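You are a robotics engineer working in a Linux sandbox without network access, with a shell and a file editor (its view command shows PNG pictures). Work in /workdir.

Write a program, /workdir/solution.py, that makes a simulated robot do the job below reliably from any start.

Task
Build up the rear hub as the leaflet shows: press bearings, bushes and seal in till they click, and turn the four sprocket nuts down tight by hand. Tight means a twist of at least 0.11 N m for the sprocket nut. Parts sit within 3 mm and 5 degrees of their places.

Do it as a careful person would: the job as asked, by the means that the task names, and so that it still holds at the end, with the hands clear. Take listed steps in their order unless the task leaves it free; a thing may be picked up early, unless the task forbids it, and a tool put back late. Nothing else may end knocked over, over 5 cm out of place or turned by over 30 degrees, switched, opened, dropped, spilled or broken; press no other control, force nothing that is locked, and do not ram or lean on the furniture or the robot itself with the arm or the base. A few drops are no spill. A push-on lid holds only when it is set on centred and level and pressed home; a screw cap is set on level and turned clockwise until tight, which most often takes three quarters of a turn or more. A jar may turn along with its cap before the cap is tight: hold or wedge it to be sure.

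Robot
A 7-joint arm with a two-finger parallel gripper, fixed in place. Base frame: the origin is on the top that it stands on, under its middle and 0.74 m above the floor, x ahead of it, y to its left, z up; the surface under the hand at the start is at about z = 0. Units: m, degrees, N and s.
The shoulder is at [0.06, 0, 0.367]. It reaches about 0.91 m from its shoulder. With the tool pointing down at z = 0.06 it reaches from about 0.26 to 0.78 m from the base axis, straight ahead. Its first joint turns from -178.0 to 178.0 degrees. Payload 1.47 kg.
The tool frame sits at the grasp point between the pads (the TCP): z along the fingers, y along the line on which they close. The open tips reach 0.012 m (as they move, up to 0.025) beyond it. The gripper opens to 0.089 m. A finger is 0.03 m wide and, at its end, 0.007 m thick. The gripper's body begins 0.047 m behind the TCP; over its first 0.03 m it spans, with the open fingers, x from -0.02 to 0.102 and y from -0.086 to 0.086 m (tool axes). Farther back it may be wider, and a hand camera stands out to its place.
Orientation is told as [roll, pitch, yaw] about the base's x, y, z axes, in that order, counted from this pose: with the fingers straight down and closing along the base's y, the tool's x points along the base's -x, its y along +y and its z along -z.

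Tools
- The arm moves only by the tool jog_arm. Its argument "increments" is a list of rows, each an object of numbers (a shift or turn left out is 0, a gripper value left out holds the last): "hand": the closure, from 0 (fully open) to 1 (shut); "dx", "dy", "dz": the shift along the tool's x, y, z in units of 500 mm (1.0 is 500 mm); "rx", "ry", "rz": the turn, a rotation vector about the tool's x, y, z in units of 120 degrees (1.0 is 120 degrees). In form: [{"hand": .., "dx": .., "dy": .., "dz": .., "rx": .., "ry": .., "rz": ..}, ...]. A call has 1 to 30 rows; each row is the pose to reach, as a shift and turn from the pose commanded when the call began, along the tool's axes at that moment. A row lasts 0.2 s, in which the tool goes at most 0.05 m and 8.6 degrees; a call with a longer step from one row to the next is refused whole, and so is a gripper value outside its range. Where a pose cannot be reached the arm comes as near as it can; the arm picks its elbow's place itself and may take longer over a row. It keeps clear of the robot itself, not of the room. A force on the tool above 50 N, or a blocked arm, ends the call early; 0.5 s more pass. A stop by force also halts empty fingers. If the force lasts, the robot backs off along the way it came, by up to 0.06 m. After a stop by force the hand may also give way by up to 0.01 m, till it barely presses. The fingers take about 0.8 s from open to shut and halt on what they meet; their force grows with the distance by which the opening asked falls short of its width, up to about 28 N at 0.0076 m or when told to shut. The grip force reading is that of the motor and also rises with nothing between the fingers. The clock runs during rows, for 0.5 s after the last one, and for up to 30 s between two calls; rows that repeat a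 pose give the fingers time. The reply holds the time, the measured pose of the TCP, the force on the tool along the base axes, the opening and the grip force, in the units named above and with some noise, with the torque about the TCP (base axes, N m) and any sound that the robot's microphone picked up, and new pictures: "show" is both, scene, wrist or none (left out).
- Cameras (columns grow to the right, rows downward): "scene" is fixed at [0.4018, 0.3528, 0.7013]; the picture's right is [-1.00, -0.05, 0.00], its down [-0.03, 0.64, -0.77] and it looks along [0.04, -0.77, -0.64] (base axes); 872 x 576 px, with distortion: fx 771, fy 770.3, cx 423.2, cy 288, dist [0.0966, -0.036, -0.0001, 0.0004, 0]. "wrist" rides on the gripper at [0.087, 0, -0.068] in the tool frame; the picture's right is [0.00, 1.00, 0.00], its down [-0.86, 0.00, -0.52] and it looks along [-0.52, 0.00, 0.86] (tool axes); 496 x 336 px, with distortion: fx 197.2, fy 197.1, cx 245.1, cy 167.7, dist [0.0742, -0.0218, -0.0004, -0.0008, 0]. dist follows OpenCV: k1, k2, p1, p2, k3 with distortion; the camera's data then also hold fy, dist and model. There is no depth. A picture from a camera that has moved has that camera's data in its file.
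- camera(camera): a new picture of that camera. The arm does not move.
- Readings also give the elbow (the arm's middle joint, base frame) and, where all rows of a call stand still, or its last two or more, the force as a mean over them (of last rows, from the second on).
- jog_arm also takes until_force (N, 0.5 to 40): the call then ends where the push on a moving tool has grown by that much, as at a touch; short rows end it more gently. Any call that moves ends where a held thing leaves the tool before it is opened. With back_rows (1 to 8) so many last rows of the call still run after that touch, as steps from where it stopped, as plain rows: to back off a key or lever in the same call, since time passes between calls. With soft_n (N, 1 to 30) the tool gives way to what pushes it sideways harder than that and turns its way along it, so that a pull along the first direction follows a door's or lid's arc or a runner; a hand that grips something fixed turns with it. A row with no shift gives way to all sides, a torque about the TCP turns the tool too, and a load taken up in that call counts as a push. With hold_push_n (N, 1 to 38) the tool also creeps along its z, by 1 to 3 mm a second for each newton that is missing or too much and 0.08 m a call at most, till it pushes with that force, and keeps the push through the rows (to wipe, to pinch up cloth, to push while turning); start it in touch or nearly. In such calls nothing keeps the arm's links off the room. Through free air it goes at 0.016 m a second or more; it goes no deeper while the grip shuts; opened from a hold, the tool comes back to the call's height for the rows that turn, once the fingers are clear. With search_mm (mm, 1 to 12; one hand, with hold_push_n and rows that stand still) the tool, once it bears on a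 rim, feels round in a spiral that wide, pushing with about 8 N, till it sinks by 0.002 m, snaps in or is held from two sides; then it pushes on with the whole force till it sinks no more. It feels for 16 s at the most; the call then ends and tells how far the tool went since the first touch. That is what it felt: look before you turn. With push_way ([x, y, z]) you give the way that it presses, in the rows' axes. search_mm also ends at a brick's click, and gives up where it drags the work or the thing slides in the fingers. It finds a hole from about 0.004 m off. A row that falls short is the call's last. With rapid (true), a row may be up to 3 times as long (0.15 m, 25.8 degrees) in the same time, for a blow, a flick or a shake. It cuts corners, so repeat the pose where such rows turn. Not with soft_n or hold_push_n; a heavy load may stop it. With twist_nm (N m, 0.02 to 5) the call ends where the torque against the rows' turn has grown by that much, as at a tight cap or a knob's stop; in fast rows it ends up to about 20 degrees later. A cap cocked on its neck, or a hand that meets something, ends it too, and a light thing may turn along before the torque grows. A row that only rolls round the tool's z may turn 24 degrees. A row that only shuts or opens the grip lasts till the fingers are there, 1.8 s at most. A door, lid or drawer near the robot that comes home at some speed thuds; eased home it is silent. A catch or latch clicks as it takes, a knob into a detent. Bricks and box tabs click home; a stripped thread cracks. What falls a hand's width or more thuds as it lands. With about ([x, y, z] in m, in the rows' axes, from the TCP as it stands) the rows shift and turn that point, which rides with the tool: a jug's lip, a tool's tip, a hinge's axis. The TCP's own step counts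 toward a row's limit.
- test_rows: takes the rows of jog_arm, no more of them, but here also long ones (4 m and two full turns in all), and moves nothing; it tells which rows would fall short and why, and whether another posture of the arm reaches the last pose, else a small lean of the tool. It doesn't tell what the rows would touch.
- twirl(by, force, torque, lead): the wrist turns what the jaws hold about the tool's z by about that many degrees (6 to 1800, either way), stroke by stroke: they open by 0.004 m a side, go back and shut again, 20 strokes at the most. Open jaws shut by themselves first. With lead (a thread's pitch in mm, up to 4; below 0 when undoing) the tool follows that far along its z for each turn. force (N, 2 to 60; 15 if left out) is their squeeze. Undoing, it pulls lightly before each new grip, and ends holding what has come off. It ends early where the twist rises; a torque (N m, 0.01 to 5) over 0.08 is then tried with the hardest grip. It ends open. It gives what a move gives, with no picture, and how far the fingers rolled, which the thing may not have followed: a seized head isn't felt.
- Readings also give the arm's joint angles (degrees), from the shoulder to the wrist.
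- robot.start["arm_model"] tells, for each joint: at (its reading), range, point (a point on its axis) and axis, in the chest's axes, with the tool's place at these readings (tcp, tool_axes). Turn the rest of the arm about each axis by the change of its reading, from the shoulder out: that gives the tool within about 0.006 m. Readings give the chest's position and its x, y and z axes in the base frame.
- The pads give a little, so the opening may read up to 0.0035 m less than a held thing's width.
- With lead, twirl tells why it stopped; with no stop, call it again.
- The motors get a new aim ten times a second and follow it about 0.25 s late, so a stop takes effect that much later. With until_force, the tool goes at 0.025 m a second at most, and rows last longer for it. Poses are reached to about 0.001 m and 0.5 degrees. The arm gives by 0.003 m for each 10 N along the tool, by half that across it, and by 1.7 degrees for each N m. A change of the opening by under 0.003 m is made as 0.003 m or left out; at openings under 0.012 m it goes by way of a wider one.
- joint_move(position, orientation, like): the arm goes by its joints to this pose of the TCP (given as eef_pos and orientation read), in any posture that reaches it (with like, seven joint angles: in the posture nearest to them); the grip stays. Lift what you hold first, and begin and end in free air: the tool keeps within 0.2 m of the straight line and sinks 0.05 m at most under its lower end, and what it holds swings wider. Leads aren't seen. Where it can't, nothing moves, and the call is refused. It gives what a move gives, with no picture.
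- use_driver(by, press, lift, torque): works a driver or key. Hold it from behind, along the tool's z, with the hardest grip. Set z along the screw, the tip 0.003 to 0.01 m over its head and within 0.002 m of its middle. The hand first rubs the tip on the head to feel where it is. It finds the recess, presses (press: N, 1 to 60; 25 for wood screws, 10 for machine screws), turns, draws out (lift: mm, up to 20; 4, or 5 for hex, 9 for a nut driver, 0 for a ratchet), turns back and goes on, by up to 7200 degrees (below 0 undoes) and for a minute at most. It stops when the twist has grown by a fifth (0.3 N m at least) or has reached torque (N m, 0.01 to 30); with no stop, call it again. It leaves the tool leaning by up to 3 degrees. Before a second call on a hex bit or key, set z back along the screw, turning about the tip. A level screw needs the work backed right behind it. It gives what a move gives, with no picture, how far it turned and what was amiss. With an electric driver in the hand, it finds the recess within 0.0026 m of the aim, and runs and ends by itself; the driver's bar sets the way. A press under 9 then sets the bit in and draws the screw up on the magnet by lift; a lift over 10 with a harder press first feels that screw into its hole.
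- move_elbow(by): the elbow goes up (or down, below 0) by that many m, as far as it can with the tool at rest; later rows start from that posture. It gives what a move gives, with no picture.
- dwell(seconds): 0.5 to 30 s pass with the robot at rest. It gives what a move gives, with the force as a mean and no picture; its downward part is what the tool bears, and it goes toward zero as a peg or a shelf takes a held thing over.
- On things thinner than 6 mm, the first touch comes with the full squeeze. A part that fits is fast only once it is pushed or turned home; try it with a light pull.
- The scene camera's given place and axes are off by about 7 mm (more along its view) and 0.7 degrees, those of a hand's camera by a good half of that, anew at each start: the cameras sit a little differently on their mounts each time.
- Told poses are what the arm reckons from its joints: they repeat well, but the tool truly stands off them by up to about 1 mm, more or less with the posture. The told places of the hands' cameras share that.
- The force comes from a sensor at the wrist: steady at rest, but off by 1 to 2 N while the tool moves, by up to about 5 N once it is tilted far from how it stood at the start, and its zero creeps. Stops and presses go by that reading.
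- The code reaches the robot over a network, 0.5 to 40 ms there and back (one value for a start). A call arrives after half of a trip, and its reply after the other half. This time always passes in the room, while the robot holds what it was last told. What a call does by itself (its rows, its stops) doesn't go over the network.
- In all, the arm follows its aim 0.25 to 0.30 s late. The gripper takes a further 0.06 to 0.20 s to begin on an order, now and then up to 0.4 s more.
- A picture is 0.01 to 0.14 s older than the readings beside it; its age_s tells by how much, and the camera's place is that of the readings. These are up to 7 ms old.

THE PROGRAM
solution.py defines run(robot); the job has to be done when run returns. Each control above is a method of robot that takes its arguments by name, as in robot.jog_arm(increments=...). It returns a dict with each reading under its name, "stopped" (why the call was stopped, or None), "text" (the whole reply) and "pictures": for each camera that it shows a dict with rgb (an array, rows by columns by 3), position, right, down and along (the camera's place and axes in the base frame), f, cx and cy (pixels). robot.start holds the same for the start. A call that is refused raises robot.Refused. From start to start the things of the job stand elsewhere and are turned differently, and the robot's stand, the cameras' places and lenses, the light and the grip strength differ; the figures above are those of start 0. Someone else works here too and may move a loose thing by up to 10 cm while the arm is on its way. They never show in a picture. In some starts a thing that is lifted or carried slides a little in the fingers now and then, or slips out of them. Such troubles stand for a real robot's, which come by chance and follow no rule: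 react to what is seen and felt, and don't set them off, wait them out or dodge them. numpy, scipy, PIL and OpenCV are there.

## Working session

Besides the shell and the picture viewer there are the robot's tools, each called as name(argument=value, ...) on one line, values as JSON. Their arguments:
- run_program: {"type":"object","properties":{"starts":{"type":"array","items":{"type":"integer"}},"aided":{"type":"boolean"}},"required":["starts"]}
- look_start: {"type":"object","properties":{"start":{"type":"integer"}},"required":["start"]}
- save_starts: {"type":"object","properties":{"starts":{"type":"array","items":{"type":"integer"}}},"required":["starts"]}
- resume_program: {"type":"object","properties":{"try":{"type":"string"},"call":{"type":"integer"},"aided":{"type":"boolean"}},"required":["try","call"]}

Start 0 reads:
time: 0.0
eef_pos: [0.2827, -0.2784, 0.3614]
orientation: [0.0, 0.0, 0.1]
force: [0.0, 0.0, 0.0]
moment: [0.0, 0.0, 0.0]
width: 0.0887
finger_force: 0.0
joint angles: [-56.7, -23.3, 4.6, 133.9, 1.9, 69.3, 126.8]
elbow: [0.0261, 0.059, 0.657]
chest position: [0.0, 0.0001, 0.3669]
chest axes: [[1.0, 0.0004, 0.0], [-0.0004, 1.0, 0.0], [0.0, 0.0, 1.0]]
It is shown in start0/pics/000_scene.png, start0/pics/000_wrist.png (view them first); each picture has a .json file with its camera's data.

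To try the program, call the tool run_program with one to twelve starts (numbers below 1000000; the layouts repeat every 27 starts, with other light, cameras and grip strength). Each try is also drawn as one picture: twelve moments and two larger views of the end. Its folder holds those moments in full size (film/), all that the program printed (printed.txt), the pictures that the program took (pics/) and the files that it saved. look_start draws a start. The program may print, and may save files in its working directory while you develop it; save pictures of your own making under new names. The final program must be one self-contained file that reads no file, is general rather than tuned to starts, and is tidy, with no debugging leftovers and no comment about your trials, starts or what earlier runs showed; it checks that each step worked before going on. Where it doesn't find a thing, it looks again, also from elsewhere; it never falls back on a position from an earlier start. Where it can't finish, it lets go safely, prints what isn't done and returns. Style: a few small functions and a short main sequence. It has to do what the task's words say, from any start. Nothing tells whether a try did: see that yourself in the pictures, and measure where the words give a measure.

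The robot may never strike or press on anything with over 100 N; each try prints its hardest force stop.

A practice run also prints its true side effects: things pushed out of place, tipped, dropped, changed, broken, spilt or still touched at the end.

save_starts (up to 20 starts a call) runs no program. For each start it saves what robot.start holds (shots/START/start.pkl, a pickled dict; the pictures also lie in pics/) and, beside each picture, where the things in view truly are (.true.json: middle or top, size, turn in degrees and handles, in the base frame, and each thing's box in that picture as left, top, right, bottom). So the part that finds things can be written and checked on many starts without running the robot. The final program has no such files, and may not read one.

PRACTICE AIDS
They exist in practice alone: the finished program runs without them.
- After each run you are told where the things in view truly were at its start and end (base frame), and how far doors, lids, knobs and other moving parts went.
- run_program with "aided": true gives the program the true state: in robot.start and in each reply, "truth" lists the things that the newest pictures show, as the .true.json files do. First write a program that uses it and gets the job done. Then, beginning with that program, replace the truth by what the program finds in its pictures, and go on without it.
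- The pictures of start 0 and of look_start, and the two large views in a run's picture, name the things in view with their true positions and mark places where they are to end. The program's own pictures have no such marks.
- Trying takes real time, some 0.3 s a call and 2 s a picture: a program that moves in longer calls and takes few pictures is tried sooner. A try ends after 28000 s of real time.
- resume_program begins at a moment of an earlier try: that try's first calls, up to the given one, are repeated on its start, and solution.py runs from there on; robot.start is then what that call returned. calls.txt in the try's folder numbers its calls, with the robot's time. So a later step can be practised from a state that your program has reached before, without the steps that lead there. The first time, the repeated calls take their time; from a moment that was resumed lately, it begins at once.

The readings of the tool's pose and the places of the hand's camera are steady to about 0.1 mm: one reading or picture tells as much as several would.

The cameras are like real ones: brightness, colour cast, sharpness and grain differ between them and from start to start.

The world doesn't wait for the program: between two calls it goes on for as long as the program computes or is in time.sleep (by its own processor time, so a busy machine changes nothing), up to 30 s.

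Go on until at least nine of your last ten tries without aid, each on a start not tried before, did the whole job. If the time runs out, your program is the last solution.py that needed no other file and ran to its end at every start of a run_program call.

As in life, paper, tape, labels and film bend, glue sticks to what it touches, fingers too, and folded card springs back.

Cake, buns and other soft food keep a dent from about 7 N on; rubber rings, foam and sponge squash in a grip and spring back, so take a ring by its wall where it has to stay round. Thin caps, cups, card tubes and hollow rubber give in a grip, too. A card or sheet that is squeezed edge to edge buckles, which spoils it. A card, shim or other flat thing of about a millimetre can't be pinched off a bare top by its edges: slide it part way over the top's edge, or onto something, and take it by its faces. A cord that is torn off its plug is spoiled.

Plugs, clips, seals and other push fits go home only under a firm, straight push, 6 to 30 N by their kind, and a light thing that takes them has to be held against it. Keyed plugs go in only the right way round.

```bash
cd /workdir; ls -laR . | head -50; cat start0/pics/*.json; nproc; free -g; python3 -V
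```

```text
.:
total 16
drwxr-xr-x  4 agent agent 4096 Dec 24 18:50 .
drwxr-xr-x 22 root  root  4096 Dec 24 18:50 ..
drwxr-xr-x  2 agent agent 4096 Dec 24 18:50 pics
drwxr-xr-x  3 agent agent 4096 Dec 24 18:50 start0

./pics:
total 8
drwxr-xr-x 2 agent agent 4096 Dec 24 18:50 .
drwxr-xr-x 4 agent agent 4096 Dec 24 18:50 ..

./start0:
total 12
drwxr-xr-x 3 agent agent 4096 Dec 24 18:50 .
drwxr-xr-x 4 agent agent 4096 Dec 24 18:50 ..
drwxr-xr-x 2 agent agent 4096 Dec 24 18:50 pics

./start0/pics:
total 1068
drwxr-xr-x 2 agent agent   4096 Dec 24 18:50 .
drwxr-xr-x 3 agent agent   4096 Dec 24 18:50 ..
-rw-r--r-- 1 agent agent    276 Jan  1  1970 000_scene.json
-rw-r--r-- 1 agent agent 795848 Jan  1  1970 000_scene.png
-rw-r--r-- 1 agent agent    275 Jan  1  1970 000_wrist.json
-rw-r--r-- 1 agent agent 277805 Jan  1  1970 000_wrist.png
{"position": [0.4018, 0.3528, 0.7013], "right": [-0.9987, -0.0506, 0.0], "down": [-0.0322, 0.6359, -0.7711], "along": [0.039, -0.7701, -0.6367], "f": 771.0, "cx": 423.2, "cy": 288.0, "fy": 770.3, "dist": [0.0966, -0.036, -0.0001, 0.0004, 0], "model": "radial", "age_s": 0.031}{"position": [0.1967, -0.2789, 0.4295], "right": [-0.002, 1.0, -0.0006], "down": [0.8559, 0.002, 0.5172], "along": [0.5172, 0.0005, -0.8559], "f": 197.2, "cx": 245.1, "cy": 167.7, "fy": 197.1, "dist": [0.0742, -0.0218, -0.0004, -0.0008, 0], "model": "radial", "age_s": 0.035}2
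               total        used        free      shared  buff/cache   available
Mem:               3           0           3           0           0           3
Swap:              0           0           0
Python 3.13.15
```

View /workdir/start0/pics/000_scene.png

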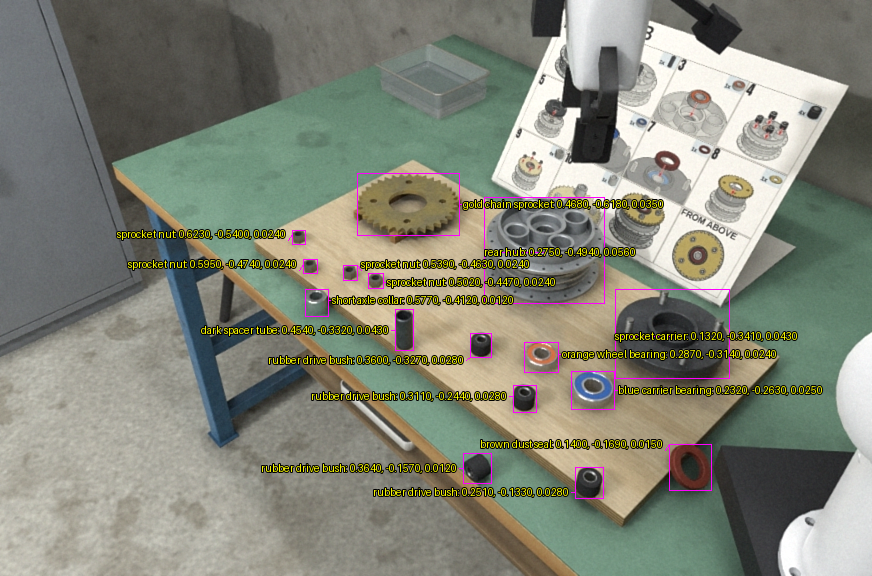

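View /workdir/start0/pics/000_wrist.png

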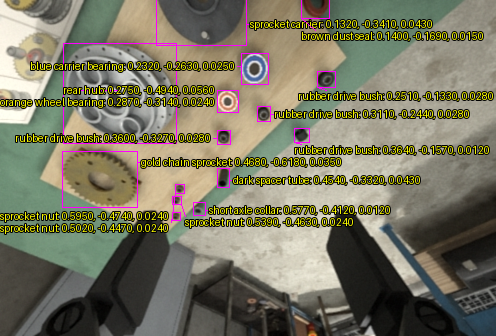

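save_starts(starts=[0,1,2,3,4,5,6,7,8,9,10,11,12,13,14,15,16,17,18,19])

```text
shots/0: start.pkl, pics/000_scene.true.json, pics/000_wrist.true.json
shots/1: start.pkl, pics/000_scene.true.json, pics/000_wrist.true.json
shots/2: start.pkl, pics/000_scene.true.json, pics/000_wrist.true.json
shots/3: start.pkl, pics/000_scene.true.json, pics/000_wrist.true.json
shots/4: start.pkl, pics/000_scene.true.json, pics/000_wrist.true.json
shots/5: start.pkl, pics/000_scene.true.json, pics/000_wrist.true.json
shots/6: start.pkl, pics/000_scene.true.json, pics/000_wrist.true.json
shots/7: start.pkl, pics/000_scene.true.json, pics/000_wrist.true.json
shots/8: start.pkl, pics/000_scene.true.json, pics/000_wrist.true.json
shots/9: start.pkl, pics/000_scene.true.json, pics/000_wrist.true.json
shots/10: start.pkl, pics/000_scene.true.json, pics/000_wrist.true.json
shots/11: start.pkl, pics/000_scene.true.json, pics/000_wrist.true.json
shots/12: start.pkl, pics/000_scene.true.json, pics/000_wrist.true.json
shots/13: start.pkl, pics/000_scene.true.json, pics/000_wrist.true.json
shots/14: start.pkl, pics/000_scene.true.json, pics/000_wrist.true.json
shots/15: start.pkl, pics/000_scene.true.json, pics/000_wrist.true.json
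shots/16: start.pkl, pics/000_scene.true.json, pics/000_wrist.true.json
shots/17: start.pkl, pics/000_scene.true.json, pics/000_wrist.true.json
shots/18: start.pkl, pics/000_scene.true.json, pics/000_wrist.true.json
shots/19: start.pkl, pics/000_scene.true.json, pics/000_wrist.true.json
```

look_start(start=1)

```text
time: 0.0
eef_pos: [0.0769, -0.441, 0.318]
orientation: [-0.1, 0.0, 0.0]
force: [0.0, 0.0, 0.0]
moment: [0.0, 0.0, 0.0]
width: 0.0889
finger_force: 0.0
joint angles: [-90.0, -4.8, 2.1, 123.9, 0.2, 60.8, 92.1]
elbow: [0.0619, -0.0279, 0.663]
chest position: [-0.0, 0.0, 0.367]
chest axes: [[1.0, 0.0, 0.0], [0.0, 1.0, 0.0], [0.0, 0.0, 1.0]]
pictures: runs/002_start1/pics/000_scene.png, runs/002_start1/pics/000_wrist.png
```

```bash
cd /workdir; cat shots/0/pics/000_scene.true.json; echo; ls -R shots/0; python3 -c "
import pickle
s=pickle.load(open('shots/0/start.pkl','rb'))
for k,v in s.items():
    if k=='pictures':
        for c,p in v.items(): print(c,{a:(b if a!='rgb' else b.shape) for a,b in p.items()})
    else: print(k,v)
"
```

```text
{"time_s": 0.0, "things": [{"name": "rear hub", "centre": [0.275, -0.494, 0.056], "size": [0.156, 0.156, 0.075], "yaw": -112.0, "tilt": 0, "foot_top_z": [0.018, 0.093], "box": [484, 197, 604, 303]}, {"name": "dark spacer tube", "centre": [0.454, -0.332, 0.043], "size": [0.022, 0.022, 0.05], "yaw": 173.0, "tilt": 0, "foot_top_z": [0.018, 0.068], "box": [395, 309, 413, 350]}, {"name": "sprocket carrier", "centre": [0.132, -0.341, 0.043], "size": [0.128, 0.128, 0.049], "yaw": 137.0, "tilt": 0, "foot_top_z": [0.018, 0.067], "box": [615, 289, 729, 378]}, {"name": "short axle collar", "centre": [0.577, -0.412, 0.012], "size": [0.028, 0.028, 0.024], "yaw": 92.0, "tilt": 0, "foot_top_z": [0.0, 0.024], "box": [305, 289, 328, 316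]}, {"name": "gold chain sprocket", "centre": [0.468, -0.618, 0.035], "size": [0.151, 0.151, 0.006], "yaw": 137.0, "tilt": 0, "foot_top_z": [0.032, 0.038], "box": [357, 173, 459, 235]}, {"name": "orange wheel bearing", "centre": [0.287, -0.314, 0.024], "size": [0.04, 0.039, 0.012], "yaw": 137.0, "tilt": 0, "foot_top_z": [0.018, 0.03], "box": [524, 342, 558, 372]}, {"name": "rubber drive bush", "centre": [0.36, -0.327, 0.028], "size": [0.025, 0.024, 0.02], "yaw": -84.0, "tilt": 0, "foot_top_z": [0.018, 0.038], "box": [470, 333, 491, 357]}, {"name": "rubber drive bush", "centre": [0.311, -0.244, 0.028], "size": [0.025, 0.024, 0.02], "yaw": 137.0, "tilt": 0, "foot_top_z": [0.018, 0.038], "box": [513, 385, 536, 412]}, {"name": "rubber drive bush", "centre": [0.364, -0.157, 0.012], "size": [0.025, 0.024, 0.02], "yaw": 127.0, "tilt": 90, "foot_top_z": [0.0, 0.024], "box": [463, 453, 491, 483]}, {"name": "rubber drive bush", "centre": [0.251, -0.133, 0.028], "size": [0.025, 0.024, 0.02], "yaw": 62.0, "tilt": 0, "foot_top_z": [0.018, 0.038], "box": [575, 467, 603, 498]}, {"name": "blue carrier bearing", "centre": [0.232, -0.263, 0.025], "size": [0.047, 0.046, 0.014], "yaw": 137.0, "tilt": 0, "foot_top_z": [0.018, 0.032], "box": [571, 371, 614, 409]}, {"name": "brown dust seal", "centre": [0.14, -0.169, 0.015], "size": [0.047, 0.046, 0.008], "yaw": 94.0, "tilt": 33, "foot_top_z": [-0.006, 0.037], "box": [669, 444, 711, 490]}, {"name": "sprocket nut", "centre": [0.623, -0.54, 0.024], "size": [0.017, 0.02, 0.011], "yaw": 137.0, "tilt": 0, "foot_top_z": [0.018, 0.029], "box": [292, 230, 305, 244]}, {"name": "sprocket nut", "centre": [0.595, -0.474, 0.024], "size": [0.017, 0.02, 0.011], "yaw": -40.0, "tilt": 0, "foot_top_z": [0.018, 0.029], "box": [303, 259, 317, 273]}, {"name": "sprocket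 nut", "centre": [0.539, -0.463, 0.024], "size": [0.017, 0.02, 0.011], "yaw": 137.0, "tilt": 0, "foot_top_z": [0.018, 0.029], "box": [343, 265, 357, 280]}, {"name": "sprocket nut", "centre": [0.502, -0.447, 0.024], "size": [0.017, 0.02, 0.011], "yaw": 94.0, "tilt": 0, "foot_top_z": [0.018, 0.029], "box": [368, 273, 383, 288]}]}
shots/0:
pics
start.pkl

shots/0/pics:
000_scene.json
000_scene.png
000_scene.true.json
000_wrist.json
000_wrist.png
000_wrist.true.json
stopped None
text time: 0.0
eef_pos: [0.2827, -0.2784, 0.3614]
orientation: [0.0, 0.0, 0.1]
force: [0.0, 0.0, 0.0]
moment: [0.0, 0.0, 0.0]
width: 0.0887
finger_force: 0.0
joint angles: [-56.7, -23.3, 4.6, 133.9, 1.9, 69.3, 126.8]
elbow: [0.0261, 0.059, 0.657]
chest position: [0.0, 0.0001, 0.3669]
chest axes: [[1.0, 0.0004, 0.0], [-0.0004, 1.0, 0.0], [0.0, 0.0, 1.0]]
time 0.0
eef_pos [0.2827, -0.2784, 0.3614]
orientation [0.0, 0.0, 0.1]
force [0.0, 0.0, 0.0]
moment [0.0, 0.0, 0.0]
width 0.0887
finger_force 0.0
joint angles [-56.7, -23.3, 4.6, 133.9, 1.9, 69.3, 126.8]
elbow [0.0261, 0.059, 0.657]
chest position [0.0, 0.0001, 0.3669]
chest axes [[1.0, 0.0004, 0.0], [-0.0004, 1.0, 0.0], [0.0, 0.0, 1.0]]
scene {'position': array([0.4018, 0.3528, 0.7013]), 'right': array([-0.9987, -0.0506,  0.    ]), 'down': array([-0.0322,  0.6359, -0.7711]), 'along': array([ 0.039 , -0.7701, -0.6367]), 'f': 771.0, 'cx': 423.2, 'cy': 288.0, 'fy': 770.3, 'dist': array([ 0.0966, -0.036 , -0.0001,  0.0004,  0.    ]), 'model': 'radial', 'age_s': 0.031, 'rgb': (576, 872, 3)}
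wrist {'position': array([ 0.1967, -0.2789,  0.4295]), 'right': array([-2.e-03,  1.e+00, -6.e-04]), 'down': array([0.8559, 0.002 , 0.5172]), 'along': array([ 5.172e-01,  5.000e-04, -8.559e-01]), 'f': 197.2, 'cx': 245.1, 'cy': 167.7, 'fy': 197.1, 'dist': array([ 0.0742, -0.0218, -0.0004, -0.0008,  0.    ]), 'model': 'radial', 'age_s': 0.035, 'rgb': (336, 496, 3)}
arm_model {'at': [-56.66, -23.3, 4.58, 133.95, 1.91, 69.3, 126.81], 'range': [[-175.0, 175.0], [-116.0, 118.0], [-175.0, 175.0], [-3.0, 181.0], [-175.0, 175.0], [-95.0, 178.0], [-175.0, 175.0]], 'point': [[0.06, 0.0, 0.0], [0.06, 0.0, 0.0], [-0.0037, 0.0968, 0.2691], [0.0262, 0.059, 0.2898], [0.237, -0.2177, 0.2412], [0.237, -0.2177, 0.2412], [0.2825, -0.2785, 0.1442]], 'axis': [[0.0, 0.0, 1.0], [0.8354, 0.5496, 0.0], [-0.2174, 0.3304, 0.9185], [0.7924, 0.6091, -0.0316], [0.5612, -0.7484, -0.3536], [0.8, 0.6001, -0.0004], [-0.0004, -0.0002, -1.0]], 'slides': [False, False, False, False, False, False, False], 'tcp': [0.2825, -0.2785, -0.0056], 'tool_axes': [[-1.0, -0.0011, 0.0004], [-0.0011, 1.0, -0.0002], [-0.0004, -0.0002, -1.0]]}
```

View /workdir/runs/002_start1/pics/000_scene.png

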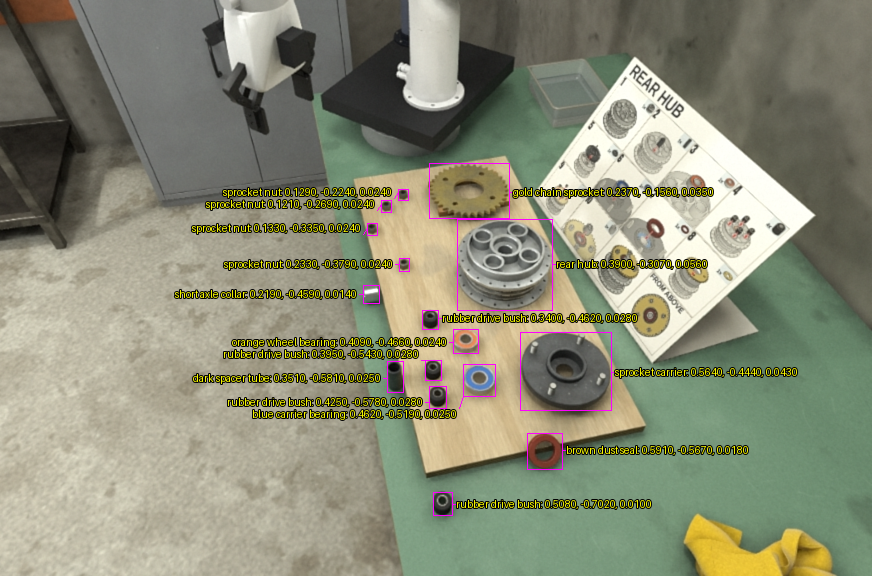

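save_starts(starts=[20,21,22,23,24,25,26,27,28,29,30,31,32,33,34,35,36,37,38,39])

```text
shots/20: start.pkl, pics/000_scene.true.json, pics/000_wrist.true.json
shots/21: start.pkl, pics/000_scene.true.json, pics/000_wrist.true.json
shots/22: start.pkl, pics/000_scene.true.json, pics/000_wrist.true.json
shots/23: start.pkl, pics/000_scene.true.json, pics/000_wrist.true.json
shots/24: start.pkl, pics/000_scene.true.json, pics/000_wrist.true.json
shots/25: start.pkl, pics/000_scene.true.json, pics/000_wrist.true.json
shots/26: start.pkl, pics/000_scene.true.json, pics/000_wrist.true.json
shots/27: start.pkl, pics/000_scene.true.json, pics/000_wrist.true.json
shots/28: start.pkl, pics/000_scene.true.json, pics/000_wrist.true.json
shots/29: start.pkl, pics/000_scene.true.json, pics/000_wrist.true.json
shots/30: start.pkl, pics/000_scene.true.json, pics/000_wrist.true.json
shots/31: start.pkl, pics/000_scene.true.json, pics/000_wrist.true.json
shots/32: start.pkl, pics/000_scene.true.json, pics/000_wrist.true.json
shots/33: start.pkl, pics/000_scene.true.json, pics/000_wrist.true.json
shots/34: start.pkl, pics/000_scene.true.json, pics/000_wrist.true.json
shots/35: start.pkl, pics/000_scene.true.json, pics/000_wrist.true.json
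shots/36: start.pkl, pics/000_scene.true.json, pics/000_wrist.true.json
shots/37: start.pkl, pics/000_scene.true.json, pics/000_wrist.true.json
shots/38: start.pkl, pics/000_scene.true.json, pics/000_wrist.true.json
shots/39: start.pkl, pics/000_scene.true.json, pics/000_wrist.true.json
```

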